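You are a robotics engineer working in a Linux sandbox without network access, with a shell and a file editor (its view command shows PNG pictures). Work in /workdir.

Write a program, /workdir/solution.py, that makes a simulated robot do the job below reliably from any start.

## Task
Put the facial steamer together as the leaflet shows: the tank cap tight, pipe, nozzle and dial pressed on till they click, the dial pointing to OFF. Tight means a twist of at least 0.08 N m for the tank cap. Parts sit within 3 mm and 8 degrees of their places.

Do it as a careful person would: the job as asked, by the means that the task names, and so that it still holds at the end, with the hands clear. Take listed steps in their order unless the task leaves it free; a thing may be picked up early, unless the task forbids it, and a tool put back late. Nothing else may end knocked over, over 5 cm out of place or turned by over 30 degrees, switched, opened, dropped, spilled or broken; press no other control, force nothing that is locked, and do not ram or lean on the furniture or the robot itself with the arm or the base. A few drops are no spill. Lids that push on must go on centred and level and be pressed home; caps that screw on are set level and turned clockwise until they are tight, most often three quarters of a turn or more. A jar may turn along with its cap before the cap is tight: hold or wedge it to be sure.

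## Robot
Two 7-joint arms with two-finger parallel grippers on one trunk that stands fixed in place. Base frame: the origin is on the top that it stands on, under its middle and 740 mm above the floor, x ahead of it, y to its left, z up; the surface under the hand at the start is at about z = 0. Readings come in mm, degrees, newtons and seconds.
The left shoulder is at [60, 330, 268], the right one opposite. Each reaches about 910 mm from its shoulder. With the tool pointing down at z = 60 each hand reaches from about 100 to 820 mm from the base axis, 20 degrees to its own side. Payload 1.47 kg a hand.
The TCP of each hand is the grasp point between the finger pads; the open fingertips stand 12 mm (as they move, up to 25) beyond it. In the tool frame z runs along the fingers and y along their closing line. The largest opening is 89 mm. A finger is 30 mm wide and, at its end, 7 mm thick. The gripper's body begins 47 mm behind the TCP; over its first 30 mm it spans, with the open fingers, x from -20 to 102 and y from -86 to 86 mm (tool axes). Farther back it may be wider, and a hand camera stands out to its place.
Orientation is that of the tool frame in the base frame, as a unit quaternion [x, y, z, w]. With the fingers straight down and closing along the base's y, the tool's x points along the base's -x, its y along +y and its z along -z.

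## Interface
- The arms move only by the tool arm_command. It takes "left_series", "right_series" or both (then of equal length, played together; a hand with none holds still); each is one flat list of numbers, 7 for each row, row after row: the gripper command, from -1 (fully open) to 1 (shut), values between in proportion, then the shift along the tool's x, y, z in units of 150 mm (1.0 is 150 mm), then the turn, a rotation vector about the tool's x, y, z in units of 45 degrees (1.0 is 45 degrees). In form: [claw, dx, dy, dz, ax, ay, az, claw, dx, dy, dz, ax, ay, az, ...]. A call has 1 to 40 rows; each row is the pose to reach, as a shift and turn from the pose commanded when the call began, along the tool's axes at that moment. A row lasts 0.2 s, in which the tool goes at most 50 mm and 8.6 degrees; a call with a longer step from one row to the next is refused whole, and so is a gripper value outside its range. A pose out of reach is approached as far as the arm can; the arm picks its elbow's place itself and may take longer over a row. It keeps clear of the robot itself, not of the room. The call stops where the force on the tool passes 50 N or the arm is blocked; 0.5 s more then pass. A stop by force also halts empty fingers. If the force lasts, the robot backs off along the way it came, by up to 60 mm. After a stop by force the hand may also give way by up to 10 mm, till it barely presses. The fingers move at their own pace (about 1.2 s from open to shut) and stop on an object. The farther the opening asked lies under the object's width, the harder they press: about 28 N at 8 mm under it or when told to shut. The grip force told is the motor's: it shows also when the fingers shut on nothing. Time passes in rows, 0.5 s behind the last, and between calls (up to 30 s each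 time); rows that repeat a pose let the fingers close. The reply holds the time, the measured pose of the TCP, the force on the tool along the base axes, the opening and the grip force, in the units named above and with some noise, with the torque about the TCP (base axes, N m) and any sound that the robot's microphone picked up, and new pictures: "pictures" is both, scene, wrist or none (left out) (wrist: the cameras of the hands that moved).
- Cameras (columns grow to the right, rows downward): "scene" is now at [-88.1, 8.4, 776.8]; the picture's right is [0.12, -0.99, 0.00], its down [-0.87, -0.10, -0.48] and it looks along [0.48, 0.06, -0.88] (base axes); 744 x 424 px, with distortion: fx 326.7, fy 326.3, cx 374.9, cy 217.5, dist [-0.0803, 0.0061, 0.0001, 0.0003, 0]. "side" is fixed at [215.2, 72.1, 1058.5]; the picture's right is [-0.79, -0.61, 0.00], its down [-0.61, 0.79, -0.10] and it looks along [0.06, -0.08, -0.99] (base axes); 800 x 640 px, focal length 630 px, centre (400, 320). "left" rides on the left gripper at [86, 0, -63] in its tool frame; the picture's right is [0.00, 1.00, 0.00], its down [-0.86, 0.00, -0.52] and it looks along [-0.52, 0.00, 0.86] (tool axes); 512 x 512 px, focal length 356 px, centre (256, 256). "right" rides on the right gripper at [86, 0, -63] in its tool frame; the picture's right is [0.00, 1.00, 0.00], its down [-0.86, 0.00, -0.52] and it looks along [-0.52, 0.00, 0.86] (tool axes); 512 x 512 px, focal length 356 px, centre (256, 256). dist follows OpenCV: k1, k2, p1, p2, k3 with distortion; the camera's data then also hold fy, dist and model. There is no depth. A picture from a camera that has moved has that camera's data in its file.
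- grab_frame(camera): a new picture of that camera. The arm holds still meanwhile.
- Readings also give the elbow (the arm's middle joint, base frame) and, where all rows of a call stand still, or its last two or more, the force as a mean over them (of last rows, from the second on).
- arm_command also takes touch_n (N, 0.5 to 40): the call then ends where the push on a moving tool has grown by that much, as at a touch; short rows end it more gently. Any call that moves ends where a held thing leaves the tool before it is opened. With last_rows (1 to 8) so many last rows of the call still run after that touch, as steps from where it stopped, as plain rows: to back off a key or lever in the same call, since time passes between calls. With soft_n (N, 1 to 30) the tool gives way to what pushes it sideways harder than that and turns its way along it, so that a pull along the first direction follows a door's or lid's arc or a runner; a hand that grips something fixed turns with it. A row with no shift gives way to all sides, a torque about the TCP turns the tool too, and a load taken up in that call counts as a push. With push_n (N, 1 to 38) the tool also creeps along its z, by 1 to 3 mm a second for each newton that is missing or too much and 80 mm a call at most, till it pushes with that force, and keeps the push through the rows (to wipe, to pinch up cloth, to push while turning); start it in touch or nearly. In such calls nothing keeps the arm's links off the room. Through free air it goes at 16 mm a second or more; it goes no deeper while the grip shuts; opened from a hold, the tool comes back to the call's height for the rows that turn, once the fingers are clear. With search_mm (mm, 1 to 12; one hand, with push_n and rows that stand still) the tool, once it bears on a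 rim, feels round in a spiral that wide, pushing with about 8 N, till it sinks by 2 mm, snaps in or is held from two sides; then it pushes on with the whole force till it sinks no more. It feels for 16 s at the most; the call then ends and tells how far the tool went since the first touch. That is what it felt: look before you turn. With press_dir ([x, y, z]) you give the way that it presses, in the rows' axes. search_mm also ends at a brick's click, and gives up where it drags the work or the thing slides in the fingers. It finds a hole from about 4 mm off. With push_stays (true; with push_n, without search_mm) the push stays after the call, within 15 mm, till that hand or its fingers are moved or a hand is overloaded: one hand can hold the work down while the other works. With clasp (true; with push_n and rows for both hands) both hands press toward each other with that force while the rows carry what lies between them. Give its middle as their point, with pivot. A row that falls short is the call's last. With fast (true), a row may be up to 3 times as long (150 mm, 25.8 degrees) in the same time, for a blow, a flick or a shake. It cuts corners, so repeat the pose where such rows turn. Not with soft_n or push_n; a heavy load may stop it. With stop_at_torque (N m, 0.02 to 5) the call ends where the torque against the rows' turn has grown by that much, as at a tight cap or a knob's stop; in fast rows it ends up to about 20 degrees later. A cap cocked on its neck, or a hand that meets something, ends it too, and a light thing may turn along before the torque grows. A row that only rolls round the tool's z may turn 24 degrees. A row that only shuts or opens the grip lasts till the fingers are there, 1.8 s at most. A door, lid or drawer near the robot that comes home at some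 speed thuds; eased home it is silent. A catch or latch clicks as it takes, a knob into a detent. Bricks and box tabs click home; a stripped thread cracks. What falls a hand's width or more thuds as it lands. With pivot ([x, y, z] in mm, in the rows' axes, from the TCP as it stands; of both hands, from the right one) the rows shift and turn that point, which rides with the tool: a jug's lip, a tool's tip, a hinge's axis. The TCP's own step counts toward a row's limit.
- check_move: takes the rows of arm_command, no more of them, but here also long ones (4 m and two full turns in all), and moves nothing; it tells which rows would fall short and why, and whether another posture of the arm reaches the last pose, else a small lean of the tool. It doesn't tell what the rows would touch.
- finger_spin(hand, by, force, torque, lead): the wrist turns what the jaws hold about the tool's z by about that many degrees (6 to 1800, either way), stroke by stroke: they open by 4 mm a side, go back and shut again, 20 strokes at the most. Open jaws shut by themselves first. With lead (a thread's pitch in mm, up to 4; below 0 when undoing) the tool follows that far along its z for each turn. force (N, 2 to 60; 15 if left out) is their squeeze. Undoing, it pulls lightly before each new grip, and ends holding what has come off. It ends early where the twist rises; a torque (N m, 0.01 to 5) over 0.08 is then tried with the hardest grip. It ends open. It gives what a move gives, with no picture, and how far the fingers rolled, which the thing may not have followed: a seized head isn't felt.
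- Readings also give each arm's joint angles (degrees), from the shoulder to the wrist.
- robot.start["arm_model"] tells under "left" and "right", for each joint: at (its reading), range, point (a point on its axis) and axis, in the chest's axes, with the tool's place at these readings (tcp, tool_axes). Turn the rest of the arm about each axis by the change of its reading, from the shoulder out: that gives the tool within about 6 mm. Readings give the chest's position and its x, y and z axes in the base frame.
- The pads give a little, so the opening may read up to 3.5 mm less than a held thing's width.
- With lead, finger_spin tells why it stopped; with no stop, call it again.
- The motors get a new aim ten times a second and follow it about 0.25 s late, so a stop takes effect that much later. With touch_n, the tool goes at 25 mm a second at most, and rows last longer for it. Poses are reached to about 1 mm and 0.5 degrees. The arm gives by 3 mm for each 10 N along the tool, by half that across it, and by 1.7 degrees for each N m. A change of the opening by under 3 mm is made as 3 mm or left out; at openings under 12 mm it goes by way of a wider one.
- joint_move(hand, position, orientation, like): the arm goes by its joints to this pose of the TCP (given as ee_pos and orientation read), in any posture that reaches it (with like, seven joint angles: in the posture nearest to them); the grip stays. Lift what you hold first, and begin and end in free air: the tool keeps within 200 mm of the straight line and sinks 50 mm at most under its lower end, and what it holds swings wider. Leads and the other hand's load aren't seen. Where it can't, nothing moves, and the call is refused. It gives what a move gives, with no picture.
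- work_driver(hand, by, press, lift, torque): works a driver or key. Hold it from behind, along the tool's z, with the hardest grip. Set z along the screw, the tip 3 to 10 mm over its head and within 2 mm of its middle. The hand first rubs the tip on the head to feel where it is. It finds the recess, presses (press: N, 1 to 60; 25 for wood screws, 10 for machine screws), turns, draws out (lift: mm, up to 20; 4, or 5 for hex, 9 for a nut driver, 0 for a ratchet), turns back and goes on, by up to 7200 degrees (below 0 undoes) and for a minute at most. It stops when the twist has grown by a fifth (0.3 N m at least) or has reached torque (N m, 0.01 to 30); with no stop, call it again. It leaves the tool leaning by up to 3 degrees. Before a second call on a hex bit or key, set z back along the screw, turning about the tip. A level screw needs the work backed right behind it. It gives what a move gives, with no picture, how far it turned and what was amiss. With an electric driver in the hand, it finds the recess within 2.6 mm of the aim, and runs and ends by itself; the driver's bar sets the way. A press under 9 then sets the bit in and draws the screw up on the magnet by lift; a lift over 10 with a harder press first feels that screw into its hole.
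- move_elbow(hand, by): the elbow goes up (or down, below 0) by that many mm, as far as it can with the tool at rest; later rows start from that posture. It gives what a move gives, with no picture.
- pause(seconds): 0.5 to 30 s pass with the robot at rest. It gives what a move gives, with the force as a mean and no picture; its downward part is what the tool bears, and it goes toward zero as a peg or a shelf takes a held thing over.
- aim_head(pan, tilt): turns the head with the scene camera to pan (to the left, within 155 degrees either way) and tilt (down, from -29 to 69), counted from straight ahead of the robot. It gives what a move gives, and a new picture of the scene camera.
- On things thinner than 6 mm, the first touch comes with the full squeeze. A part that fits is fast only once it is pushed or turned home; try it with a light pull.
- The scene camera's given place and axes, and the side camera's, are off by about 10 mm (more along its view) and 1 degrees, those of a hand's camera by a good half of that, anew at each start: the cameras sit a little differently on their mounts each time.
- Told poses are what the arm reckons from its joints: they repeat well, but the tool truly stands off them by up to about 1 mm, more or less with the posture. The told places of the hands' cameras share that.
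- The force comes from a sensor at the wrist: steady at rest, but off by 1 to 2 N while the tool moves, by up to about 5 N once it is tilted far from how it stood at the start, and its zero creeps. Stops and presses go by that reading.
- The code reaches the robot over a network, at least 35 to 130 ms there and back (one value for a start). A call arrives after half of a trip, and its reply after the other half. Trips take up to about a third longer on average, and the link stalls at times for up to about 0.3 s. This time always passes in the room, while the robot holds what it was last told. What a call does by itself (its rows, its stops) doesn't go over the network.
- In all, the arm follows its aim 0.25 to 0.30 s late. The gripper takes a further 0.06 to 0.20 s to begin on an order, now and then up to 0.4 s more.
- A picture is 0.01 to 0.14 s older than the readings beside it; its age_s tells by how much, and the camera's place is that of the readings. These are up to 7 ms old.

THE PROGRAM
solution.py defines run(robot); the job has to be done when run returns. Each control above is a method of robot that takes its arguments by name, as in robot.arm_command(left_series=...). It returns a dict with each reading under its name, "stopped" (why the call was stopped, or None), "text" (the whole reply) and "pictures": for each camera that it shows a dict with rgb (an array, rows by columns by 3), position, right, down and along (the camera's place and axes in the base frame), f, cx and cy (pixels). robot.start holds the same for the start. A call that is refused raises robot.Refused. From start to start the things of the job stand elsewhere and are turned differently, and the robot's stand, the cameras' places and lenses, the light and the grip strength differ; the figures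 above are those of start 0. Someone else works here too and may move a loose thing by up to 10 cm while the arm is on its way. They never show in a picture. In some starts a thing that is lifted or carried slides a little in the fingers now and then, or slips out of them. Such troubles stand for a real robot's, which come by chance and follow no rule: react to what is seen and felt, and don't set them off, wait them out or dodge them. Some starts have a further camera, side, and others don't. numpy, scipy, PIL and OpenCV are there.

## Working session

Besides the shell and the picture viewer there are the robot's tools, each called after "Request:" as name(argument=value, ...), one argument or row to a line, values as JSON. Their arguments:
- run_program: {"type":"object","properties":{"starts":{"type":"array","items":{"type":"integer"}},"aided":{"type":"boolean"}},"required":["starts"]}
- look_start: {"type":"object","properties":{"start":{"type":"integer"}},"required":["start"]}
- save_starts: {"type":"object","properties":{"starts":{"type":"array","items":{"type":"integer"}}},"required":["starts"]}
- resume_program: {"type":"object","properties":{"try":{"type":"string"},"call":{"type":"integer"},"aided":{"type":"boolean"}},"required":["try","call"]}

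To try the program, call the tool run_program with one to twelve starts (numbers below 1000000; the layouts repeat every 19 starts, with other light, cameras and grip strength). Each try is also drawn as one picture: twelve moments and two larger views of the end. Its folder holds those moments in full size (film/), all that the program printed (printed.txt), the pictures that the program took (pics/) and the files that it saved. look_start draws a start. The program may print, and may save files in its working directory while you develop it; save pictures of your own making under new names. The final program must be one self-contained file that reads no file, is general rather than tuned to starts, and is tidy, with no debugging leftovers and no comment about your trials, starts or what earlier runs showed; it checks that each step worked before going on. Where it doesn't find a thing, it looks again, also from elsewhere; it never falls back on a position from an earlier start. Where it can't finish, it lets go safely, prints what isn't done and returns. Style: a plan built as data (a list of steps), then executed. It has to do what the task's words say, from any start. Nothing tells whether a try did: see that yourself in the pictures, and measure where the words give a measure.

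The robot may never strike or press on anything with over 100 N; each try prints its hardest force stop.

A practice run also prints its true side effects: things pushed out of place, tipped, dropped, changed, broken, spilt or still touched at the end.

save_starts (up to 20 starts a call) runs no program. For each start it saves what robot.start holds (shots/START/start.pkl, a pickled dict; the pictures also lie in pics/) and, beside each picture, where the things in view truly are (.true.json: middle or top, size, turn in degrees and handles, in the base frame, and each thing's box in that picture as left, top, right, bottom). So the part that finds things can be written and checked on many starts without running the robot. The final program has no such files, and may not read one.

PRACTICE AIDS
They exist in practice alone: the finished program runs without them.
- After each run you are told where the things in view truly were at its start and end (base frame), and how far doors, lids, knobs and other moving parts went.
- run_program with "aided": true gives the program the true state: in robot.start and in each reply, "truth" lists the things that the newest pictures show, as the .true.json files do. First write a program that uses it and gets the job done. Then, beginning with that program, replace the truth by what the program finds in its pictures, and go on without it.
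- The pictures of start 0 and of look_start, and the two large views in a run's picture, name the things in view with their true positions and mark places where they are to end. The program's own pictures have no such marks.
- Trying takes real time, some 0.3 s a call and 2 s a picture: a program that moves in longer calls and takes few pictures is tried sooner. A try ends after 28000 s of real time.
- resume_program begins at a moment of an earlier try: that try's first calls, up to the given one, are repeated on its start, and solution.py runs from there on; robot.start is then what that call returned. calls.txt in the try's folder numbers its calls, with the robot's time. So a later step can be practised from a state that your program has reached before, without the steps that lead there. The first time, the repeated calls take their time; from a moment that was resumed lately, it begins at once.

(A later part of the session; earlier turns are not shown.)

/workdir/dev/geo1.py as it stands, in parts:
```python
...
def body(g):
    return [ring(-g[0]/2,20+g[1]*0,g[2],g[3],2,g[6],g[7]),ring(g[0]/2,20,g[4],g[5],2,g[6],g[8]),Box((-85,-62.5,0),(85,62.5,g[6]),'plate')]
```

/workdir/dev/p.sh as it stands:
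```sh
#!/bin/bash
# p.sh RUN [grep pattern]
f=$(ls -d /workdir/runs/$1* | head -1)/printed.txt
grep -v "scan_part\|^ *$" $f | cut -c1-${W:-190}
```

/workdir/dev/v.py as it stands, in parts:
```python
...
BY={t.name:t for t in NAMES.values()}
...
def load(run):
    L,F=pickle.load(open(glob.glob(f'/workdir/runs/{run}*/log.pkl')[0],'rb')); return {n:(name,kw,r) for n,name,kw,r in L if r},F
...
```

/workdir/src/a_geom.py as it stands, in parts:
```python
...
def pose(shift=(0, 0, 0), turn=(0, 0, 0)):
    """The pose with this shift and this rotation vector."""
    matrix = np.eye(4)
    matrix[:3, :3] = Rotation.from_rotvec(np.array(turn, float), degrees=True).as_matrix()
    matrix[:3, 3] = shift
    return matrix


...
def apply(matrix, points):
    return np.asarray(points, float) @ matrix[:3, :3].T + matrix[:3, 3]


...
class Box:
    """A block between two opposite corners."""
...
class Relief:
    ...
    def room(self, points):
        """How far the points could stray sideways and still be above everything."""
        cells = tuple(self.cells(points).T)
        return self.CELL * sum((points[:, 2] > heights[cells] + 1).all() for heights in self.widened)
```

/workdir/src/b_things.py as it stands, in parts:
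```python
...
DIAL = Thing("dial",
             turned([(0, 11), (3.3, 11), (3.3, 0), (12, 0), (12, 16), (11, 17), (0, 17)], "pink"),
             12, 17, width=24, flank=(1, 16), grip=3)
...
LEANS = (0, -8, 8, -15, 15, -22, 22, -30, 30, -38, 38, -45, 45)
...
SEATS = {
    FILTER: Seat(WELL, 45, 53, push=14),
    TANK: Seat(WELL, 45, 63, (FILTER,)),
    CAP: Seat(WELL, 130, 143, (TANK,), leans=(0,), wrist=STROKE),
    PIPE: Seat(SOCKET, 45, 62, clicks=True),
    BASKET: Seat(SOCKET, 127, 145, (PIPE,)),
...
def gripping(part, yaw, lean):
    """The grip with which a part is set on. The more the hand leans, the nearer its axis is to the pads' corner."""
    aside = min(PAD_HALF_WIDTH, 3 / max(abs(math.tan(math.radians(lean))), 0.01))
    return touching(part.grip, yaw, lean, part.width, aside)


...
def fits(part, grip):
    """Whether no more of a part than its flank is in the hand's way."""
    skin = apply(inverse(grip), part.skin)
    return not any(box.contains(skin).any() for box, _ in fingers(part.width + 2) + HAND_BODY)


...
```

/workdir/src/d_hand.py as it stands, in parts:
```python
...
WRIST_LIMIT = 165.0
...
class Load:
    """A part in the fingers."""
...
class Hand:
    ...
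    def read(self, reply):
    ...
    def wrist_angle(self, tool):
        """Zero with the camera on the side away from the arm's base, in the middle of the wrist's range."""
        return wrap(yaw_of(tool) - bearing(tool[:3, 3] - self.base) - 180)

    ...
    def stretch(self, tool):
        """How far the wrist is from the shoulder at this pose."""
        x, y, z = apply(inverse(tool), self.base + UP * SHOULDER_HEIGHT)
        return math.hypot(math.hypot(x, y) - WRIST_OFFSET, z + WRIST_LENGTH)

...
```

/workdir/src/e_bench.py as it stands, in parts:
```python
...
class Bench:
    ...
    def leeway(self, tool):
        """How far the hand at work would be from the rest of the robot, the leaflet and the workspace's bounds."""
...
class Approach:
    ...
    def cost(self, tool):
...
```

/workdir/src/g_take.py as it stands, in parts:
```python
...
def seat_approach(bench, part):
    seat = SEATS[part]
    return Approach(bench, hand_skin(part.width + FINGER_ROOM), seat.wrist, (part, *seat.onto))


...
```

```bash
cd /workdir && W=260 dev/p.sh 025_start0 | sed -n '/== step 9.0/,/PICK/p' | head -50; echo; W=260 dev/p.sh 025_start11 | sed -n '/== step 9.0/,/PICK/p' | head -30; cat dev/v.py
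```

```text
== step 9.0 set_on dial (call 414, cpu 79)
      truth [345.0, 197.0, 13.0] -150.0 0 [4.0, 21.0]
415 t661 r set_on>take>choose_grip>hands_for>use>park>move [339.2 -23.7 295.4] yaw-168 j7 36 F[ 0.1  0.1 -0.2] T[-0.01, -0.01, 0.02] w0.0  
416 t664 r set_on>take>choose_grip>hands_for>use>park>move [ 375.4 -388.   294.6] yaw-190 j7 10 F[-0.1  0.1 -0.1] T[-0.01, -0.02, 0.02] w40.0  
417 pause {'seconds': 0.5}
   check grip>cheapest>in_reach>can_reach>reaches left hand would fall short: row 8, 9, 10 (row 8: the arm would meet the robot's body; short by 3.0 mm and 15.0 degrees; another po
   check grip>cheapest>in_reach>can_reach>reaches left hand would fall short: row 8, 9, 10 (row 8: the arm would meet the robot's body; short by 2.0 mm and 11.0 degrees; another po
   check grip>cheapest>in_reach>can_reach>reaches left hand would fall short: row 8, 9, 10 (row 8: the arm would meet the robot's body; short by 3.0 mm and 13.0 degrees; another po
   check grip>cheapest>in_reach>can_reach>reaches left hand would fall short: row 8, 9, 10 (row 8: the arm would meet the robot's body; short by 3.0 mm and 13.0 degrees; another po
   check grip>cheapest>in_reach>can_reach>reaches left hand would fall short: row 8, 9, 10 (row 8: the arm would meet the robot's body; short by 3.0 mm and 15.0 degrees; another po
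   check grip>cheapest>in_reach>can_reach>reaches left hand would fall short: row 8, 9, 10 (row 8: the arm would meet the robot's body; short by 2.0 mm and 11.0 degrees; another po
   check grip>cheapest>in_reach>can_reach>reaches left hand would fall short: row 8, 9, 10 (row 8: the arm would meet the robot's body; short by 6.0 mm and 28.0 degrees; another po
   check grip>cheapest>in_reach>can_reach>reaches left hand would fall short: row 8, 9, 10 (row 8: the arm would meet the robot's body; short by 6.0 mm and 26.0 degrees; another po
   check grip>cheapest>in_reach>can_reach>reaches left hand would fall short: row 8, 9, 10 (row 8: the arm would meet the robot's body; short by 6.0 mm and 31.0 degrees; another po
   check grip>cheapest>in_reach>can_reach>reaches left hand would fall short: row 8, 9, 10 (row 8: the arm would meet the robot's body; short by 6.0 mm and 26.0 degrees; another po
   check grip>cheapest>in_reach>can_reach>reaches left hand would fall short: row 8, 9, 10 (row 8: the arm would meet the robot's body; short by 6.0 mm and 28.0 degrees; another po
   check grip>cheapest>in_reach>can_reach>reaches left hand would fall short: row 8, 9, 10 (row 8: the arm would meet the robot's body; short by 6.0 mm and 31.0 degrees; another po
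430 pause {'seconds': 0.5}
431 pause {'seconds': 0.5}
   PICK dial left polar [-25.1 314.5  31.2 -34.8  -0.    0.   -0. ] stretch 239 leeway 42 tilt 0->0 purchase 14 cpu 83
== step 9.0 set_on dial (call 795, cpu 113)
      truth [304.0, 277.0, 13.0] -32.0 0 [4.0, 21.0]
   check grip>cheapest>in_reach>can_reach>reaches left hand would fall short: row 8, 9, 10, 11, 12 (row 8: the arm would meet the robot's body; short by 7.0 mm and 62.0 degrees; an
   check grip>cheapest>in_reach>can_reach>reaches left hand would fall short: row 8, 9, 10, 11, 12 (row 8: the arm would meet the robot's body; short by 7.0 mm and 59.0 degrees; an
   check grip>cheapest>in_reach>can_reach>reaches left hand would fall short: row 8, 9, 10, 11, 12 (row 8: the arm would meet the robot's body; short by 7.0 mm and 61.0 degrees; an
   check grip>cheapest>in_reach>can_reach>reaches left hand would fall short: row 8, 9, 10, 11, 12 (row 8: the arm would meet the robot's body; short by 7.0 mm and 60.0 degrees; an
   check grip>cheapest>in_reach>can_reach>reaches left hand would fall short: row 8, 9, 10, 11, 12 (row 8: the arm would meet the robot's body; short by 7.0 mm and 61.0 degrees; an
   check grip>cheapest>in_reach>can_reach>reaches left hand would fall short: row 8, 9, 10, 11, 12 (row 8: the arm would meet the robot's body; short by 6.0 mm and 58.0 degrees; an
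   check grip>cheapest>in_reach>can_reach>reaches left hand would fall short: row 8, 9, 10, 11, 12 (row 8: the arm would meet the robot's body; short by 8.0 mm and 74.0 degrees; an
   check grip>cheapest>in_reach>can_reach>reaches left hand would fall short: row 8, 9, 10, 11, 12 (row 8: the arm would meet the robot's body; short by 8.0 mm and 71.0 degrees; an
   check grip>cheapest>in_reach>can_reach>reaches left hand would fall short: row 8, 9, 10, 11 (row 8: the arm would meet the robot's body; short by 7.0 mm and 55.0 degrees; anothe
   check grip>cheapest>in_reach>can_reach>reaches left hand would fall short: row 8, 9, 10, 11 (row 8: the arm would meet the robot's body; short by 7.0 mm and 51.0 degrees; anothe
   check grip>cheapest>in_reach>can_reach>reaches left hand would fall short: row 8, 9, 10, 11 (row 8: the arm would meet the robot's body; short by 7.0 mm and 53.0 degrees; anothe
   check grip>cheapest>in_reach>can_reach>reaches left hand would fall short: row 8, 9, 10, 11 (row 8: the arm would meet the robot's body; short by 7.0 mm and 55.0 degrees; anothe
   PICK dial left polar [-12.3 249.8  31.6  10.4  -0.   -0.   -0. ] stretch 174 leeway 90 tilt 0->0 purchase 14 cpu 116
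== step 9.0 set_on dial (call 1163, cpu 150)
      truth [304.0, 277.0, 13.0] -31.0 0 [4.0, 21.0]
   check grip>cheapest>in_reach>can_reach>reaches left hand would fall short: row 8, 9, 10, 11, 12 (row 8: the arm would meet the robot's body; short by 7.0 mm and 62.0 degrees; an
   check grip>cheapest>in_reach>can_reach>reaches left hand would fall short: row 8, 9, 10, 11, 12 (row 8: the arm would meet the robot's body; short by 7.0 mm and 59.0 degrees; an
   check grip>cheapest>in_reach>can_reach>reaches left hand would fall short: row 8, 9, 10, 11, 12 (row 8: the arm would meet the robot's body; short by 7.0 mm and 61.0 degrees; an
   check grip>cheapest>in_reach>can_reach>reaches left hand would fall short: row 8, 9, 10, 11, 12 (row 8: the arm would meet the robot's body; short by 7.0 mm and 60.0 degrees; an
   check grip>cheapest>in_reach>can_reach>reaches left hand would fall short: row 8, 9, 10, 11, 12 (row 8: the arm would meet the robot's body; short by 7.0 mm and 61.0 degrees; an
   check grip>cheapest>in_reach>can_reach>reaches left hand would fall short: row 8, 9, 10, 11, 12 (row 8: the arm would meet the robot's body; short by 6.0 mm and 58.0 degrees; an
   check grip>cheapest>in_reach>can_reach>reaches left hand would fall short: row 8, 9, 10, 11, 12 (row 8: the arm would meet the robot's body; short by 8.0 mm and 74.0 degrees; an
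   check grip>cheapest>in_reach>can_reach>reaches left hand would fall short: row 8, 9, 10, 11, 12 (row 8: the arm would meet the robot's body; short by 8.0 mm and 71.0 degrees; an
   check grip>cheapest>in_reach>can_reach>reaches left hand would fall short: row 8, 9, 10, 11 (row 8: the arm would meet the robot's body; short by 7.0 mm and 55.0 degrees; anothe
   check grip>cheapest>in_reach>can_reach>reaches left hand would fall short: row 8, 9, 10, 11 (row 8: the arm would meet the robot's body; short by 7.0 mm and 51.0 degrees; anothe
   check grip>cheapest>in_reach>can_reach>reaches left hand would fall short: row 8, 9, 10, 11 (row 8: the arm would meet the robot's body; short by 7.0 mm and 53.0 degrees; anothe
   check grip>cheapest>in_reach>can_reach>reaches left hand would fall short: row 8, 9, 10, 11 (row 8: the arm would meet the robot's body; short by 7.0 mm and 55.0 degrees; anothe
   PICK dial left polar [-12.3 249.8  31.6  11.7   0.    0.    0. ] stretch 174 leeway 89 tilt 0->0 purchase 13 cpu 153

== step 9.0 set_on dial (call 344, cpu 59)
      truth [245.0, -53.0, 13.0] -150.0 0 [4.0, 21.0]
   PICK dial right polar [ 56.3 332.1  31.2  33.7   0.   -0.    0. ] stretch 256 leeway 86 tilt 0->0 purchase 14 cpu 61
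== step 9.0 set_on dial (call 591, cpu 90)
      truth [205.0, 27.0, 13.0] -60.0 0 [4.0, 21.0]
   PICK dial right polar [ 68.  384.8  31.2  -8.1   0.   -0.    0. ] stretch 309 leeway 66 tilt 0->0 purchase 13 cpu 92
== step 9.0 set_on dial (call 868, cpu 122)
      truth [205.0, 27.0, 13.0] -60.0 0 [4.0, 21.0]
   PICK dial right polar [ 67.9 384.7  31.5  -7.5   0.   -0.    0. ] stretch 309 leeway 67 tilt 0->0 purchase 13 cpu 124
== step 9.0 set_on dial (call 1150, cpu 154)
      truth [205.0, 19.0, 13.0] -60.0 0 [4.0, 21.0]
   PICK dial right polar [ 67.5 377.4  31.4  -7.5   0.    0.    0. ] stretch 302 leeway 66 tilt 0->0 purchase 13 cpu 157
== step 9.0 set_on dial (call 1429, cpu 186)
      truth [204.0, 14.0, 13.0] -59.0 0 [4.0, 21.0]
   PICK dial right polar [ 67.2 372.3  32.   -6.8  -0.   -0.   -0. ] stretch 297 leeway 66 tilt 0->0 purchase 14 cpu 189
import sys, pickle, time, json, glob
for f in sorted(glob.glob('/workdir/src/[a-%s]_*.py'%globals().get('UPTO','z'))): exec(open(f).read())
np.set_printoptions(precision=1, suppress=True, linewidth=200)
NAMES={'steamer leaflet':LEAFLET,'steamer body':BODY,'charcoal filter':FILTER,'water tank':TANK,'tank cap':CAP,'steam pipe':PIPE,'aroma basket':BASKET,'aroma wick':WICK,'swivel nozzle':NOZZLE,'dial knob':DIAL,'left steamer tray':TRAY,'right steamer tray':TRAY}
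BY={t.name:t for t in NAMES.values()}
def true_pose(t):
    p=upright(t['centre'][0],t['centre'][1],t['foot_top_z'][0],t['yaw'])
    if 'nozzle' in t['name']: p=p@pose((0,9,0))
    return p
def rgb_of(view): return np.clip(view.colours@np.linalg.inv(CHANNELS.T),0,255)
def tool_of(rep,side):
    T=np.eye(4); T[:3,:3]=Rotation.from_quat(rep[side+'_orientation']).as_matrix(); T[:3,3]=rep[side+'_ee_pos']; return T
def own(rep,side): return placed(fingers(rep[side+'_width']),tool_of(rep,side))
def load(run):
    L,F=pickle.load(open(glob.glob(f'/workdir/runs/{run}*/log.pkl')[0],'rb')); return {n:(name,kw,r) for n,name,kw,r in L if r},F
def pic_of(rep):
    p=dict(next(iter(rep['pictures'].values()))); p['rgb']=cv2.imdecode(p['rgb'],1); return p
def view_of(L,n,cam,white=1.0):
    rep=L[n][2]; side=next(iter(rep['pictures'])); return View(pic_of(rep),cam,white,own(rep,side) if side!='scene' else ())
def crop(v,model,where,others=(),size=260,half=None,dots=True,gamma=.7):
    u=v.project(apply(where,skin_of(model,5))); c=(u.min(0)+u.max(0))/2; half=half or (u.max(0)-u.min(0)).max()*.62
    S=size/2/half; M=np.array([[-S,0,size/2+S*c[0]],[0,-S,size/2+S*c[1]]])
    im=cv2.warpAffine(np.clip(255*(rgb_of(v)[:,:,::-1]/255)**gamma,0,255).astype(np.uint8),M,(size,size),flags=cv2.INTER_CUBIC)
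    if dots:
        m=Match(v,model,where,others)
        for q,h,r in zip(v.project(apply(where,m.shape.points))@M[:,:2].T+M[:,2],m.hits,m.shape.rim):
            cv2.circle(im,tuple(int(x) for x in np.round(q)),1,((0,255,0) if r else (255,255,0)) if h>.5 else ((0,0,255) if r else (255,0,255)),-1)
    return im
def sheet(ims,cols,f='/workdir/dev/a.png'):
    ims=ims+[ims[0]*0]*(-len(ims)%cols); cv2.imwrite(f,np.vstack([np.hstack(ims[k:k+cols]) for k in range(0,len(ims),cols)]))
def label(im,t): cv2.putText(im,t,(3,12),0,.42,(0,0,0),3); cv2.putText(im,t,(3,12),0,.42,(0,255,255),1); return im
def dataset(): return pickle.load(open('/workdir/dev/set.pkl','rb'))
def view_d(d):
    p=dict(d['pic']); p['rgb']=cv2.imdecode(p['rgb'],1); return View(p,d['cam'],d['white'],placed(fingers(d['width']),d['tool']))
TN={t.name:k for k,t in NAMES.items()}
```

```bash
cd /workdir && cat > dev/st.py <<'E'
# offline bench from a saved state
exec(open('/workdir/dev/v.py').read())
def unplain(v,b):
    k,x=v
    return {'thing':lambda:BY[x],'hand':lambda:b.hands[x=='right'],'array':lambda:np.array(x),'dict':lambda:{unplain(p,b):unplain(q,b) for p,q in x},'list':lambda:[unplain(p,b) for p in x],'set':lambda:{unplain(p,b) for p in x},'raw':lambda:x,'box':lambda:Box(*x),'load':lambda:Load(*[unplain(p,b) for p in x])}[k]()
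def bench_at(run,i,j,call=None):
    st=pickle.load(open(glob.glob(f'/workdir/runs/{run}*/states.pkl')[0],'rb'))
    k=[k for k in st if isinstance(k,tuple) and k[:2]==(i,j) and (call is None or k[2]==call)][0]
    b=Bench.__new__(Bench); b.hands=[Hand.__new__(Hand),Hand.__new__(Hand)]
    for o,d in zip((b,*b.hands),st[k]):
        for kk,v in d.items(): setattr(o,kk,unplain(v,b))
    return b
def why(ap,tool):
    h=ap.hand; w,s=h.wrist_angle(tool),h.stretch(tool)
    if abs(w)>WRIST_LIMIT: return 'wrist'
    if not 100<s<640: return 's%.0f'%s
    r=ap.relief.room(apply(tool,ap.skin))
    if not r: return 'room'
    l=ap.bench.leeway(tool)
    if l<=0: return 'l%.0f'%l
    return '%.0f/%.0f'%(ap.cost(tool),r)
E
cat > dev/t12.py <<'E'
exec(open('/workdir/dev/st.py').read())
b=bench_at(sys.argv[1],9,0)
for h in b.hands:
    if not h.calibrated: continue
    b.hand=h
    o=b.hands[h is b.hands[0]]
    print(h.side,'other',o.tool[:3,3],o.elbow,'own elbow',h.elbow)
    ap=seat_approach(b,DIAL); home=b.body@SEATS[DIAL].pose()
    print('yaw  wrist '+''.join('%8d'%l for l in LEANS))
    for yaw in DIAL.yaws:
        print('%4d %5.0f '%(yaw,h.wrist_angle(home@gripping(DIAL,yaw,0)))+''.join('%8s'%(why(ap,home@gripping(DIAL,yaw,l)) if fits(DIAL,gripping(DIAL,yaw,l)) else 'nofit') for l in LEANS))
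E
python dev/t12.py 025_start11; python dev/t12.py 025_start0; python - <<'E'
exec(open('/workdir/dev/v.py').read())
L,F=load('025_start0')
for n in (418,419,424): print(L[n][2]['text'])
print(L[417][2]['text'])
E
```

```text
right other [379.5 346.  295.3] [-45.9 313.  545.9] own elbow [-177.9 -455.1  395.9]
yaw  wrist        0      -8       8     -15      15     -22      22     -30      30     -38      38     -45      45
   0    66      s78     s96     s69    room     s67    room     s70    room     s81    room     s98    room    room
  15    81      s78     s88     s78    room     s83    room     s92    room    room    room    room    room    room
  30    96      s78     s79     s87     s86     s98     s96    room    room    room    room    room    room    room
  45   111      s78     s70     s95     s70    room     s74    room     s86    room    room    room    45/2    room
  60   126      s78     s62    room     s54    room     s52    room     s58    room     s71    room     s89    room
  75   141      s78     s55    room     s41    room     s34    room     s33    room     s41    room     s56    room
  90   156      s78     s49    room     s32    room     s27    room     s32    room     s31    room     s33    room
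 105   171    wrist   wrist   wrist   wrist   wrist   wrist   wrist   wrist   wrist   wrist   wrist   wrist   wrist
 120  -174    wrist   wrist   wrist   wrist   wrist   wrist   wrist   wrist   wrist   wrist   wrist   wrist   wrist
 135  -159      s78     s49    room     s31    room     s28    room     s35    room     s33    room     s31    room
 150  -144      s78     s53    room     s39    room     s32    room     s31    room     s37    room     s51    room
 165  -129      s78     s60    room     s52    room     s49    room     s53    room     s66    room     s83    room
 180  -114      s78     s69     s96     s67    room     s70    room     s81    room     s98    room    room    room
 195   -99      s78     s78     s88     s83    room     s92    room    room    room    room    room    room    room
 210   -84      s78     s87     s79     s98     s86    room     s96    room    room    room    room    room    room
 225   -69      s78     s95     s70    room     s70    room     s74    room     s86    room    room    room    44/2
 240   -54      s78    room     s62    room     s54    room     s52    room     s58    room     s71    room     s89
 255   -39      s78    room     s55    room     s41    room     s34    room     s33    room     s41    room     s56
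 270   -24      s78    room     s49    room     s32    room     s27    room     s32    room     s31    room     s33
 285    -9      s78    room     s46    room     s29    room     s32    room     s54    room     s52    room     s34
 300     6      s78    room     s46    room     s28    room     s33    room     s58    room     s56    room     s36
 315    21      s78    room     s49    room     s31    room     s28    room     s35    room     s33    room     s31
 330    36      s78    room     s53    room     s39    room     s32    room     s31    room     s37    room     s51
 345    51      s78    room     s60    room     s52    room     s49    room     s53    room     s66    room     s83
left other [339.3 -23.7 240.7] [  24.  -343.1  563. ] own elbow [-44.  303.9 546. ]
yaw  wrist        0      -8       8     -15      15     -22      22     -30      30     -38      38     -45      45
   0   161     room    room    room    room    room    room    room    room    room    room    room    room    room
  15   176    wrist   wrist   wrist   wrist   wrist   wrist   wrist   wrist   wrist   wrist   wrist   wrist   wrist
  30  -169    wrist   wrist   wrist   wrist   wrist   wrist   wrist   wrist   wrist   wrist   wrist   wrist   wrist
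  45  -154     room    room    room    room    room    room    room    room    room    43/2    room    43/2    room
  60  -139     room    room    room    l-28    room    l-16    room     l-7    room    l-28    room    l-28    room
  75  -124     room    l-45    room    l-31    room    l-19    room     l-4    room    l-37    room    l-58    room
  90  -109     room    room    room    l-34    room    l-23    room     l-8    room    l-41    room    l-53    room
 105   -94     room    room    room    room    room    room    room    l-11    room    28/4    room    22/8    room
 120   -79     room    room    room    room    room    room    room    room    room    room    room    43/2    room
 135   -64     room    room    room    room    room    room    room    room    room    room    room    room    room
 150   -49     room    room    room    room    room    room    room    room    room    room    room    room    room
 165   -34     room    room    room    room    room    room    room    room    room    room    room    room    room
 180   -19     room    room    room    room    room    room    room    room    room    room    room    room    room
 195    -4     room    room    room    room    room    room    room    room    room    room    room    room    room
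 210    11     room    room    room    room    room    room    room    room    room    room    room    room    room
 225    26     room    room    room    room    room    room    room    room    room    room    room    room    l-27
 240    41     room    room    room    room    room    room    room    room    room    room    room    room    l-28
 255    56     room    room    room    room    room    room    room    room    room    room    room    room    l-58
 270    71     room    room    room    room    room    room    room    room    room    room    l-43    room    l-53
 285    86     room    room    room    room    room    room    room    room    l-54    room    l-43    room    l-34
 300   101     room    room    room    room    room    room    room    room    room    room    room    room    l-35
 315   116     room    room    room    room    room    room    room    room    room    room    room    room    room
 330   131     room    room    room    room    room    room    room    room    room    room    room    room    room
 345   146     room    room    room    room    room    room    room    room    room    room    room    room    room
right other [369.3 413.3 295. ] [-44.  303.9 546. ] own elbow [  24.  -343.1  563. ]
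yaw  wrist        0      -8       8     -15      15     -22      22     -30      30     -38      38     -45      45
   0    44     room    room    room    room    room    room    room    room    room    room    room    room    room
  15    59     room    room    room    room    room    room    room    room    room    room    room    room    room
  30    74     room    room    room    room    room    room    room    room    room    room    room    room    room
  45    89     room    room    room    room    room    room    room    room    room    39/2    room    41/2    room
  60   104     room    room    room    35/2    room    22/4    room     l-7    room    l-28    room    l-28    room
  75   119     room    34/2    room    20/4    room    17/6    room     l-4    room    l-37    room    l-58    room
  90   134     room    room    room    16/6    room    18/6    room     l-8    room    l-41    room    l-53    room
 105   149     room    room    room    room    room    room    room    27/4    room    30/4    room    24/8    room
 120   164     room    room    room    room    room    room    room    room    room    room    room    43/2    room
 135   179    wrist   wrist   wrist   wrist   wrist   wrist   wrist   wrist   wrist   wrist   wrist   wrist   wrist
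 150  -166    wrist   wrist   wrist   wrist   wrist   wrist   wrist   wrist   wrist   wrist   wrist   wrist   wrist
 165  -151     room    room    room    room    room    room    room    room    room    room    room    room    room
 180  -136     room    room    room    room    room    room    room    room    room    room    room    room    room
 195  -121     room    room    room    room    room    room    room    room    room    room    room    room    room
 210  -106     room    room    room    room    room    room    room    room    room    room    room    room    room
 225   -91     room    room    room    room    room    room    room    room    room    room    room    room    41/2
 240   -76     room    room    room    room    room    room    room    room    room    room    room    room    l-28
 255   -61     room    room    room    room    room    room    room    room    room    room    room    room    l-58
 270   -46     room    room    room    room    room    room    room    room    room    room    l-41    room    l-53
 285   -31     room    room    room    room    room    room    room    room    24/4    room    26/4    room    20/8
 300   -16     room    room    room    room    room    room    room    room    room    room    room    room    39/2
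 315    -1     room    room    room    room    room    room    room    room    room    room    room    room    room
 330    14     room    room    room    room    room    room    room    room    room    room    room    room    room
 345    29     room    room    room    room    room    room    room    room    room    room    room    room    room
left hand would fall short: row 8, 9, 10 (row 8: the arm would meet the robot's body; short by 3.0 mm and 15.0 degrees; another posture of the arm reaches the last pose)
left hand would fall short: row 8, 9, 10 (row 8: the arm would meet the robot's body; short by 2.0 mm and 11.0 degrees; another posture of the arm reaches the last pose)
left hand would fall short: row 8, 9, 10 (row 8: the arm would meet the robot's body; short by 6.0 mm and 28.0 degrees; another posture of the arm reaches the last pose)
t: 664.7
left_ee_pos: [369.5, 412.7, 294.9]
left_orientation: [0.992, 0.129, 0.0, 0.003]
left_force: [-0.4, 0.9, 0.1]
left_mean force: [-0.42, 0.89, 0.14]
left_ft_torque: [-0.11, -0.06, 0.01]
left_width: 40.0
left_finger_force: 0.0
left_joint angles: [-14.4, -31.1, -0.6, 134.6, 0.0, 76.6, -0.1]
left_elbow: [-42.9, 304.1, 546.0]
right_ee_pos: [375.7, -387.6, 294.7]
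right_orientation: [0.996, -0.086, 0.0, 0.002]
right_force: [-0.3, 0.1, 0.1]
right_mean force: [-0.02, 0.14, 0.09]
right_ft_torque: [0.0, -0.06, 0.01]
right_width: 40.0
right_finger_force: 0.0
right_joint angles: [14.0, -33.1, -18.8, 134.3, -10.6, 77.7, 10.3]
right_elbow: [-51.2, -375.1, 540.9]
chest position: [-0.1, -0.1, 268.1]
chest axes: [[1.0, 0.0, 0.0], [0.0, 1.0, 0.0], [0.0, 0.0, 1.0]]
head pan, tilt: [1.1, 55.0]
```

```bash
cd /workdir && for s in 14 2; do W=230 dev/p.sh 025_start$s | sed -n '/== step 9.0/,$p' | grep -v "fit " | head -70; echo; done; ls runs | tail -30
```

```text
== step 9.0 set_on dial (call 387, cpu 81)
      truth [345.0, 197.0, 13.0] -150.0 0 [4.0, 21.0]
388 t623 r set_on>take>choose_grip>hands_for>use>park>move [346.7 -12.9 295. ] yaw-168 j7 37 F[0.8 1.  0.5] T[-0.13, 0.1, -0.01] w0.0  
389 t626 r set_on>take>choose_grip>hands_for>use>park>move [ 375.6 -376.7  294.5] yaw-188 j7 10 F[0.9 1.1 0.4] T[-0.16, 0.12, 0.0] w40.0  
390 pause {'seconds': 0.5}
   check grip>cheapest>in_reach>can_reach>reaches left hand would fall short: row 8, 9, 10 (row 8: the arm would meet the robot's body; short by 2.0 mm and 10.0 degrees; another po
   check grip>cheapest>in_reach>can_reach>reaches left hand would fall short: row 8, 9, 10 (row 8: the arm would meet the robot's body; short by 2.0 mm and 13.0 degrees; another po
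   check grip>cheapest>in_reach>can_reach>reaches left hand would fall short: row 9, 10, 11 (row 9: the arm would meet the robot's body; short by 1.0 mm and 8.0 degrees; another po
   check grip>cheapest>in_reach>can_reach>reaches left hand would fall short: row 8, 9, 10 (row 8: the arm would meet the robot's body; short by 5.0 mm and 26.0 degrees; another po
   check grip>cheapest>in_reach>can_reach>reaches left hand would fall short: row 8, 9, 10 (row 8: the arm would meet the robot's body; short by 6.0 mm and 28.0 degrees; another po
   check grip>cheapest>in_reach>can_reach>reaches left hand would fall short: row 8, 9, 10 (row 8: the arm would meet the robot's body; short by 5.0 mm and 24.0 degrees; another po
   check grip>cheapest>in_reach>can_reach>reaches left hand would fall short: row 8, 9, 10 (row 8: the arm would meet the robot's body; short by 2.0 mm and 10.0 degrees; another po
   check grip>cheapest>in_reach>can_reach>reaches left hand would fall short: row 8, 9, 10 (row 8: the arm would meet the robot's body; short by 2.0 mm and 12.0 degrees; another po
   check grip>cheapest>in_reach>can_reach>reaches left hand would fall short: row 8, 9, 10 (row 8: the arm would meet the robot's body; short by 2.0 mm and 8.0 degrees; another pos
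   check grip>cheapest>in_reach>can_reach>reaches left hand would fall short: row 8, 9, 10 (row 8: the arm would meet the robot's body; short by 5.0 mm and 25.0 degrees; another po
   check grip>cheapest>in_reach>can_reach>reaches left hand would fall short: row 8, 9, 10 (row 8: the arm would meet the robot's body; short by 5.0 mm and 23.0 degrees; another po
   check grip>cheapest>in_reach>can_reach>reaches left hand would fall short: row 8, 9, 10 (row 8: the arm would meet the robot's body; short by 5.0 mm and 27.0 degrees; another po
   PICK dial left polar [-24.7 310.1  36.3 -20.1  -0.   30.    0. ] stretch 139 leeway 51 tilt 0->0 purchase 9 cpu 82
405 t632 l set_on>take>pick>come_over>fly>move [341.4 200.4 260.1] yaw-225 j7 -30 F[-0.2  0.2  0. ] T[-0.06, -0.03, 0.0] w36.8  
406 LOOK l set_on>take>pick>come_over>look [341.6 200.5 260.2]
      mark dial yaw -149.2 true -150.0
407 t641 l set_on>take>pick>come_over>lower>feel [341.2 200.2  68.6] yaw-225 j7 -46 F[-0.4  0.1  0.4] T[-0.02, -0.04, 0.02] w36.8  
408 LOOK l set_on>take>pick>come_over>look [341.1 200.3  68.6]
      mark dial yaw -149.7 true -150.0
409 t643 l set_on>take>pick>lower>move [341.1 200.3  68.6] yaw-225 j7 -46 F[-0.1  0.2  0.5] T[-0.03, 0.01, 0.0] w36.8  
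410 t645 l set_on>take>pick>lower>feel [341.4 199.   36.5] yaw-225 j7 -48 F[-0.3 -0.1  0.4] T[0.0, -0.02, 0.03] w36.8  
411 t646 l set_on>take>pick>set_opening [341.7 200.   36.3] yaw-225 j7 -48 F[-0.2  0.1  0.5] T[-0.01, -0.01, 0.02] w23.7  
412 t648 l set_on>take>pick>feel [342.1 200.2  51.6] yaw-225 j7 -47 F[-0.2  0.1  0. ] T[-0.03, -0.03, 0.01] w23.7  
414 t650 l set_on>bring>fly>rise>move [341.7 200.7 261.2] yaw-225 j7 -34 F[-0.2  0.2  0.1] T[-0.04, -0.04, 0.0] w23.7  
415 t652 l set_on>bring>fly>move [265.7  13.5 261.6] yaw-155 j7 65 F[-0.1  0.3  0.2] T[-0.07, -0.01, -0.02] w23.7  
416 LOOK l set_on>bring>look [265.9  13.8 261.7]
417 t654 l set_on>bring>lower>move [267.9  13.8 261.8] yaw-155 j7 65 F[-0.3  0.3  0.2] T[-0.07, -0.04, -0.02] w23.7  
418 t661 l set_on>bring>lower>feel [268.   13.7  99.8] yaw-155 j7 70 F[-0.3  0.1  0.1] T[-0.05, -0.04, -0.01] w23.7  
419 LOOK l set_on>bring>look [268.   13.5 100.1]
      mark dial yaw -81.0 true -80.0
      held dial before err[ 0.4 -0.4 -0.2] -0.3 after err[ 0.4 -0.4 -0.2] -1.0 
420 t664 l set_on>bring>move [267.9  13.3  95. ] yaw-155 j7 71 F[-0.4  0.2  0. ] T[-0.05, -0.05, -0.02] w23.7  
421 t666 l set_on>insert>feel [267.9  13.5  86.2] yaw-155 j7 71 F[-0.3  0.2 -0.1] T[-0.05, -0.05, -0.02] w23.7  ["stopped in row 9 (left hand): the force on the tool changed by as much as was asked; the commanded pose now lies on 
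422 t668 l set_on>insert>push [267.8  13.2  78.6] yaw-155 j7 71 F[-1.3  1.3  3.9] T[-0.01, -0.04, -0.01] w23.7 {'push_n': 6} 
423 t670 l set_on>insert>push [267.5  13.3  78.5] yaw-155 j7 71 F[0.2 0.7 7.8] T[-0.05, -0.06, -0.03] w23.7 {'push_n': 8.0} 
424 t672 l set_on>leave>let_go>set_opening [267.5  13.3  78.6] yaw-155 j7 71 F[-0.3  0.3  0.5] T[-0.08, -0.05, -0.03] w36.8  
425 t673 l set_on>leave>move [267.5  13.3 112.4] yaw-155 j7 71 F[-0.4  0.1  0. ] T[-0.05, -0.07, -0.02] w36.8  
== step 9.1 check_aim dial (call 425, cpu 83)
      truth [272.0, 15.0, 55.0] -80.0 0 [46.0, 63.0]
427 t674 l check_aim>see_aim>overlook>fly>rise>move [267.9  13.  260.2] yaw-155 j7 66 F[-0.4  0.2  0.2] T[-0.06, -0.05, -0.02] w69.7  
428 t678 l check_aim>see_aim>overlook>fly>move [275.4  41.  259.5] yaw-96 j7 101 F[-0.2  0.5  0.4] T[-0.1, -0.05, -0.01] w69.7  
429 t681 l check_aim>see_aim>overlook>lower>feel [274.9  40.9 202.1] yaw-96 j7 100 F[-0.3  0.1  0.3] T[-0.04, -0.06, 0.0] w69.7  
430 LOOK l check_aim>see_aim>overlook>look [274.9  41.  202. ]
      mark dial yaw -80.0 true -80.0
== step 9.2 press_home dial (call 430, cpu 83)
      truth [272.0, 15.0, 55.0] -80.0 0 [46.0, 63.0]
431 LOOK l press_home>look [274.9  40.9 202. ]
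433 t684 l press_home>fly>rise>move [274.7  41.2 260.2] yaw-96 j7 101 F[-0.3  0.2  0.1] T[-0.07, -0.05, 0.0] w10.8  
434 t687 l press_home>fly>move [266.1   9.6 259.4] yaw-138 j7 86 F[-0.4  0.2  0.2] T[-0.06, -0.05, -0.04] w0.0  
435 t688 l press_home>set_opening [266.2   9.5 259.5] yaw-138 j7 86 F[-0.3  0.2  0.2] T[-0.07, -0.03, -0.03] w0.0  
436 t689 l press_home>lower>move [266.   10.6 259.4] yaw-138 j7 86 F[-0.4  0.3  0.3] T[-0.07, -0.04, -0.05] w0.0  
437 t696 l press_home>lower>feel [265.7  10.1 101.1] yaw-138 j7 109 F[-0.4  0.2  0.4] T[-0.08, -0.04, -0.05] w0.0  
438 t699 l press_home>feel [266.1  10.2  91.2] yaw-138 j7 112 F[-0.3  0.1  0.8] T[-0.07, -0.05, -0.04] w0.0  ["stopped in row 10 (left hand): the force on the tool changed by as much as was asked; the commanded pose now lies on th
439 t701 l press_home>push [266.   10.1  91. ] yaw-138 j7 112 F[-1.2  1.   5.6] T[-0.04, -0.04, -0.04] w0.0 {'push_n': 6} 
440 t703 l press_home>push [265.3  10.1  90.9] yaw-138 j7 113 F[ 0.6  0.1 13.2] T[0.01, -0.12, -0.03] w0.0 {'push_n': 13} 
441 t704 l press_home>push [265.1   9.9  90.4] yaw-139 j7 113 F[-0.6 -0.3 19.2] T[0.0, -0.09, -0.03] w0.0 {'push_n': 20} 
442 t706 l press_home>push [265.5  10.2  89.9] yaw-138 j7 113 F[-0.5  0.1 25.9] T[0.05, -0.16, -0.03] w0.0 {'push_n': 26} ['heard: snap']
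443 t707 l press_home>move [264.8  10.3 112.7] yaw-139 j7 113 F[-0.2  0.2  0.1] T[-0.06, -0.04, -0.03] w0.0  
== step 10.0 check_aim dial (call 443, cpu 84)
      truth [272.0, 16.0, 54.0] -80.0 0 [45.0, 62.0]
445 t709 l check_aim>see_aim>overlook>fly>rise>move [264.8   9.8 261.1] yaw-138 j7 104 F[-0.3  0.2  0. ] T[-0.05, -0.05, -0.03] w69.9  
446 t712 l check_aim>see_aim>overlook>fly>move [274.5  40.7 260.7] yaw-96 j7 113 F[-0.2  0.1  0.3] T[-0.05, -0.05, 0.0] w69.9  
447 t715 l check_aim>see_aim>overlook>lower>feel [274.6  41.  202.1] yaw-96 j7 113 F[-0.2  0.2  0.4] T[-0.06, -0.05, 0.01] w69.9  
448 LOOK l check_aim>see_aim>overlook>look [274.7  41.  202.4]
      mark dial yaw -79.9 true -80.0

== step 9.0 set_on dial (call 413, cpu 81)
      truth [345.0, 197.0, 13.0] -150.0 0 [4.0, 21.0]
414 t699 r set_on>take>choose_grip>hands_for>use>park>move [328.5 -20.6 295.1] yaw-181 j7 49 F[-0.2 -0.4 -0.2] T[0.08, -0.06, 0.02] w0.0  
415 t702 r set_on>take>choose_grip>hands_for>use>park>move [ 376.1 -375.7  294.6] yaw-188 j7 8 F[-0.5 -0.6  0. ] T[0.1, -0.08, 0.01] w40.0  
416 pause {'seconds': 0.5}
   check grip>cheapest>in_reach>can_reach>reaches left hand would fall short: row 8, 9 (row 8: the arm would meet the robot's body; short by 3.0 mm and 15.0 degrees; another postur
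   check grip>cheapest>in_reach>can_reach>reaches left hand would fall short: row 8, 9, 11 (row 8: the arm would meet the robot's body; short by 3.0 mm and 19.0 degrees; another po
   check grip>cheapest>in_reach>can_reach>reaches left hand would fall short: row 8, 9 (row 8: the arm would meet the robot's body; short by 3.0 mm and 17.0 degrees; another postur
   PICK dial left polar [-23.3 310.8  35.4 -66.6   0.   45.   -0. ] stretch 220 leeway 122 tilt 0->0 purchase 10 cpu 82
422 t709 l set_on>take>pick>come_over>fly>move [345.2 206.6 260.7] yaw90 j7 -89 F[-0.8  0.4 -0.3] T[-0.07, -0.05, 0.08] w36.7  
423 t710 l set_on>take>pick>come_over>fly>move [345.2 206.9 260.7] yaw-270 j7 -89 F[-0.5  0.4  0.1] T[-0.03, -0.02, 0.04] w36.7  
424 LOOK l set_on>take>pick>come_over>look [345.2 206.9 260.7]
      mark dial yaw -150.1 true -150.0
425 t720 l set_on>take>pick>come_over>lower>feel [345.3 207.2  67. ] yaw-270 j7 -122 F[-0.8  0.3 -0.1] T[-0.04, -0.05, 0.09] w36.7  
426 LOOK l set_on>take>pick>come_over>look [345.3 207.4  67. ]
      mark dial yaw -150.7 true -150.0
427 t722 l set_on>take>pick>lower>move [345.3 206.8  67. ] yaw89 j7 -122 F[-0.7  0.7 -0.5] T[-0.12, -0.04, 0.07] w36.7  
428 t724 l set_on>take>pick>lower>feel [345.8 206.4  34.6] yaw89 j7 -127 F[-0.8  0.1 -0.3] T[-0.03, -0.05, 0.09] w36.7  
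429 t726 l set_on>take>pick>set_opening [345.9 206.4  34.7] yaw89 j7 -127 F[-0.9  0.2 -0.2] T[-0.05, -0.08, 0.12] w23.9  
430 t727 l set_on>take>pick>feel [345.  206.4  50.1] yaw89 j7 -125 F[-1.3  0.2 -0.4] T[-0.05, -0.1, 0.13] w23.9  
432 t729 l set_on>bring>fly>rise>move [344.8 206.7 263.3] yaw89 j7 -90 F[-1.1  0.6 -0.7] T[-0.11, -0.07, 0.1] w23.9  
433 t732 l set_on>bring>fly>move [252.6  30.6 263.3] yaw-212 j7 9 F[-1.3 -0.2 -0.4] T[0.01, -0.12, 0.08] w23.9  
434 LOOK l set_on>bring>look [252.6  30.6 263.3]
435 t734 l set_on>bring>lower>move [253.6  29.6 263.5] yaw-212 j7 9 F[-1.3 -0.1 -0.7] T[-0.01, -0.15, 0.08] w23.9  
436 t742 l set_on>bring>lower>feel [253.9  29.3  98.3] yaw-212 j7 140 F[-1.  -0.2 -0.4] T[0.02, -0.1, 0.07] w23.9  
437 LOOK l set_on>bring>look [253.9  29.4  98.5]
      mark dial yaw -88.4 true -91.0
      held dial before err[ 0.5 -0.1  0.8] -0.7 after err[ 0.5 -0.1  0.8] 2.6 
438 t745 l set_on>bring>move [254.4  30.8  93.4] yaw-215 j7 144 F[-1.  -0.4 -0.3] T[0.03, -0.1, 0.1] w23.9  
439 t748 l set_on>insert>feel [254.2  30.2  77.7] yaw-215 j7 150 F[-1.2 -0.3  0.5] T[0.03, -0.08, 0.09] w23.9  ["stopped in row 14 (left hand): the force on the tool changed by as much as was asked; the commanded pose now lies on 
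440 t750 l set_on>insert>push [254.1  30.   77.5] yaw-214 j7 150 F[-2.3  1.7  6.1] T[0.04, -0.12, 0.09] w23.9 {'push_n': 6} 
441 t752 l set_on>insert>push [253.7  29.9  77.5] yaw-215 j7 150 F[-0.9  0.7  7.6] T[0.06, -0.12, 0.12] w23.9 {'push_n': 8.0} 
442 t754 l set_on>leave>let_go>set_opening [253.4  30.1  77.6] yaw-215 j7 150 F[-1.  -0.5 -0.1] T[0.03, -0.1, 0.1] w36.7  
443 t755 l set_on>leave>move [253.3  29.9 110.4] yaw-215 j7 138 F[-0.8 -0.5 -0.1] T[0.05, -0.05, 0.09] w36.7  
== step 9.1 check_aim dial (call 443, cpu 83)
      truth [262.0, 25.0, 55.0] -94.0 0 [46.0, 63.0]
445 t757 l check_aim>see_aim>overlook>fly>rise>move [252.2  29.7 260.2] yaw-215 j7 67 F[-1.1 -0.5  0. ] T[0.05, -0.08, 0.11] w70.0  
446 t760 l check_aim>see_aim>overlook>fly>move [318.2   7.5 264.5] yaw-197 j7 40 F[-0.6 -0.1 -0.2] T[0.02, -0.05, 0.01] w70.0  
447 LOOK l check_aim>see_aim>overlook>look [318.    7.6 264.5]
      mark dial yaw -93.2 true -94.0
== step 9.2 press_home dial (call 447, cpu 83)
      truth [262.0, 25.0, 55.0] -94.0 0 [46.0, 63.0]
448 LOOK l press_home>look [318.    7.6 264.5]
450 t765 l press_home>fly>move [254.7  28.7 259.7] yaw-212 j7 71 F[-0.9 -0.1 -0.3] T[0.01, -0.08, 0.07] w0.0  
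451 t766 l press_home>set_opening [254.8  28.6 259.7] yaw-212 j7 71 F[-0.6 -0.  -0.2] T[-0.01, -0.04, 0.03] w0.0  
452 t774 l press_home>lower>feel [255.7  28.9 102.1] yaw-212 j7 138 F[-1.2 -0.4  0. ] T[0.04, -0.08, 0.1] w0.0  
453 t776 l press_home>feel [255.9  29.3  91.6] yaw-212 j7 142 F[-1.   0.   0.5] T[0.0, -0.06, 0.06] w0.0  ["stopped in row 9 (left hand): the force on the tool changed by as much as was asked; the commanded pose now lies on the ro
454 t778 l press_home>push [255.9  29.3  91.5] yaw-212 j7 142 F[-1.9  2.2  5.9] T[0.04, -0.07, 0.07] w0.0 {'push_n': 6} 
455 t780 l press_home>push [255.6  29.3  91.2] yaw-211 j7 143 F[-0.1  3.5 13.1] T[0.07, -0.18, 0.11] w0.0 {'push_n': 13} 
456 t782 l press_home>push [255.4  29.6  90.1] yaw-211 j7 144 F[ 0.1  3.6 19.5] T[0.04, -0.18, 0.09] w0.0 {'push_n': 20} ['heard: snap']
457 t783 l press_home>move [254.8  29.3 110.4] yaw-211 j7 135 F[-1.  -0.1 -0.1] T[0.0, -0.07, 0.07] w0.0  
== step 10.0 check_aim dial (call 457, cpu 84)
      truth [262.0, 25.0, 54.0] -94.0 0 [45.0, 62.0]
459 t785 l check_aim>see_aim>overlook>fly>rise>move [254.5  28.5 259.8] yaw-211 j7 71 F[-0.8 -0.1 -0.2] T[0.0, -0.06, 0.06] w70.0  
460 t788 l check_aim>see_aim>overlook>fly>move [319.1   7.2 262.4] yaw-196 j7 40 F[-0.8 -0.2 -0.3] T[0.03, -0.08, 0.02] w70.0  
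461 LOOK l check_aim>see_aim>overlook>look [319.    7.3 262.5]
      mark dial yaw -94.4 true -94.0
== step 11.0 park_both body (call 461, cpu 84)
      truth [299.0, 24.0, 32.0] -91.0 0 [0.0, 63.0]
462 t790 l park_both>park>move [319.6   7.2 295.4] yaw-196 j7 40 F[-1.1 -0.1 -0.2] T[0.02, -0.12, 0.02] w70.0  
463 t794 l park_both>park>move [364.2 424.5 295.8] yaw-163 j7 32 F[-0.6 -0.1 -0.1] T[0.01, -0.05, 0.03] w40.0  
The steamer is put together.
END calls 463 cpu 84
TROUBLES []

016_start3
017_start3
018_start3
019_start3
020_start3
021_start0
021_start1
021_start10
021_start11
021_start13
021_start14
021_start16
021_start2
021_start4
021_start5
021_start6
021_start9
022_start11
023_start11
023_start12
023_start15
023_start18
023_start7
023_start8
024_start0
024_start11
025_start0
025_start11
025_start14
025_start2
```

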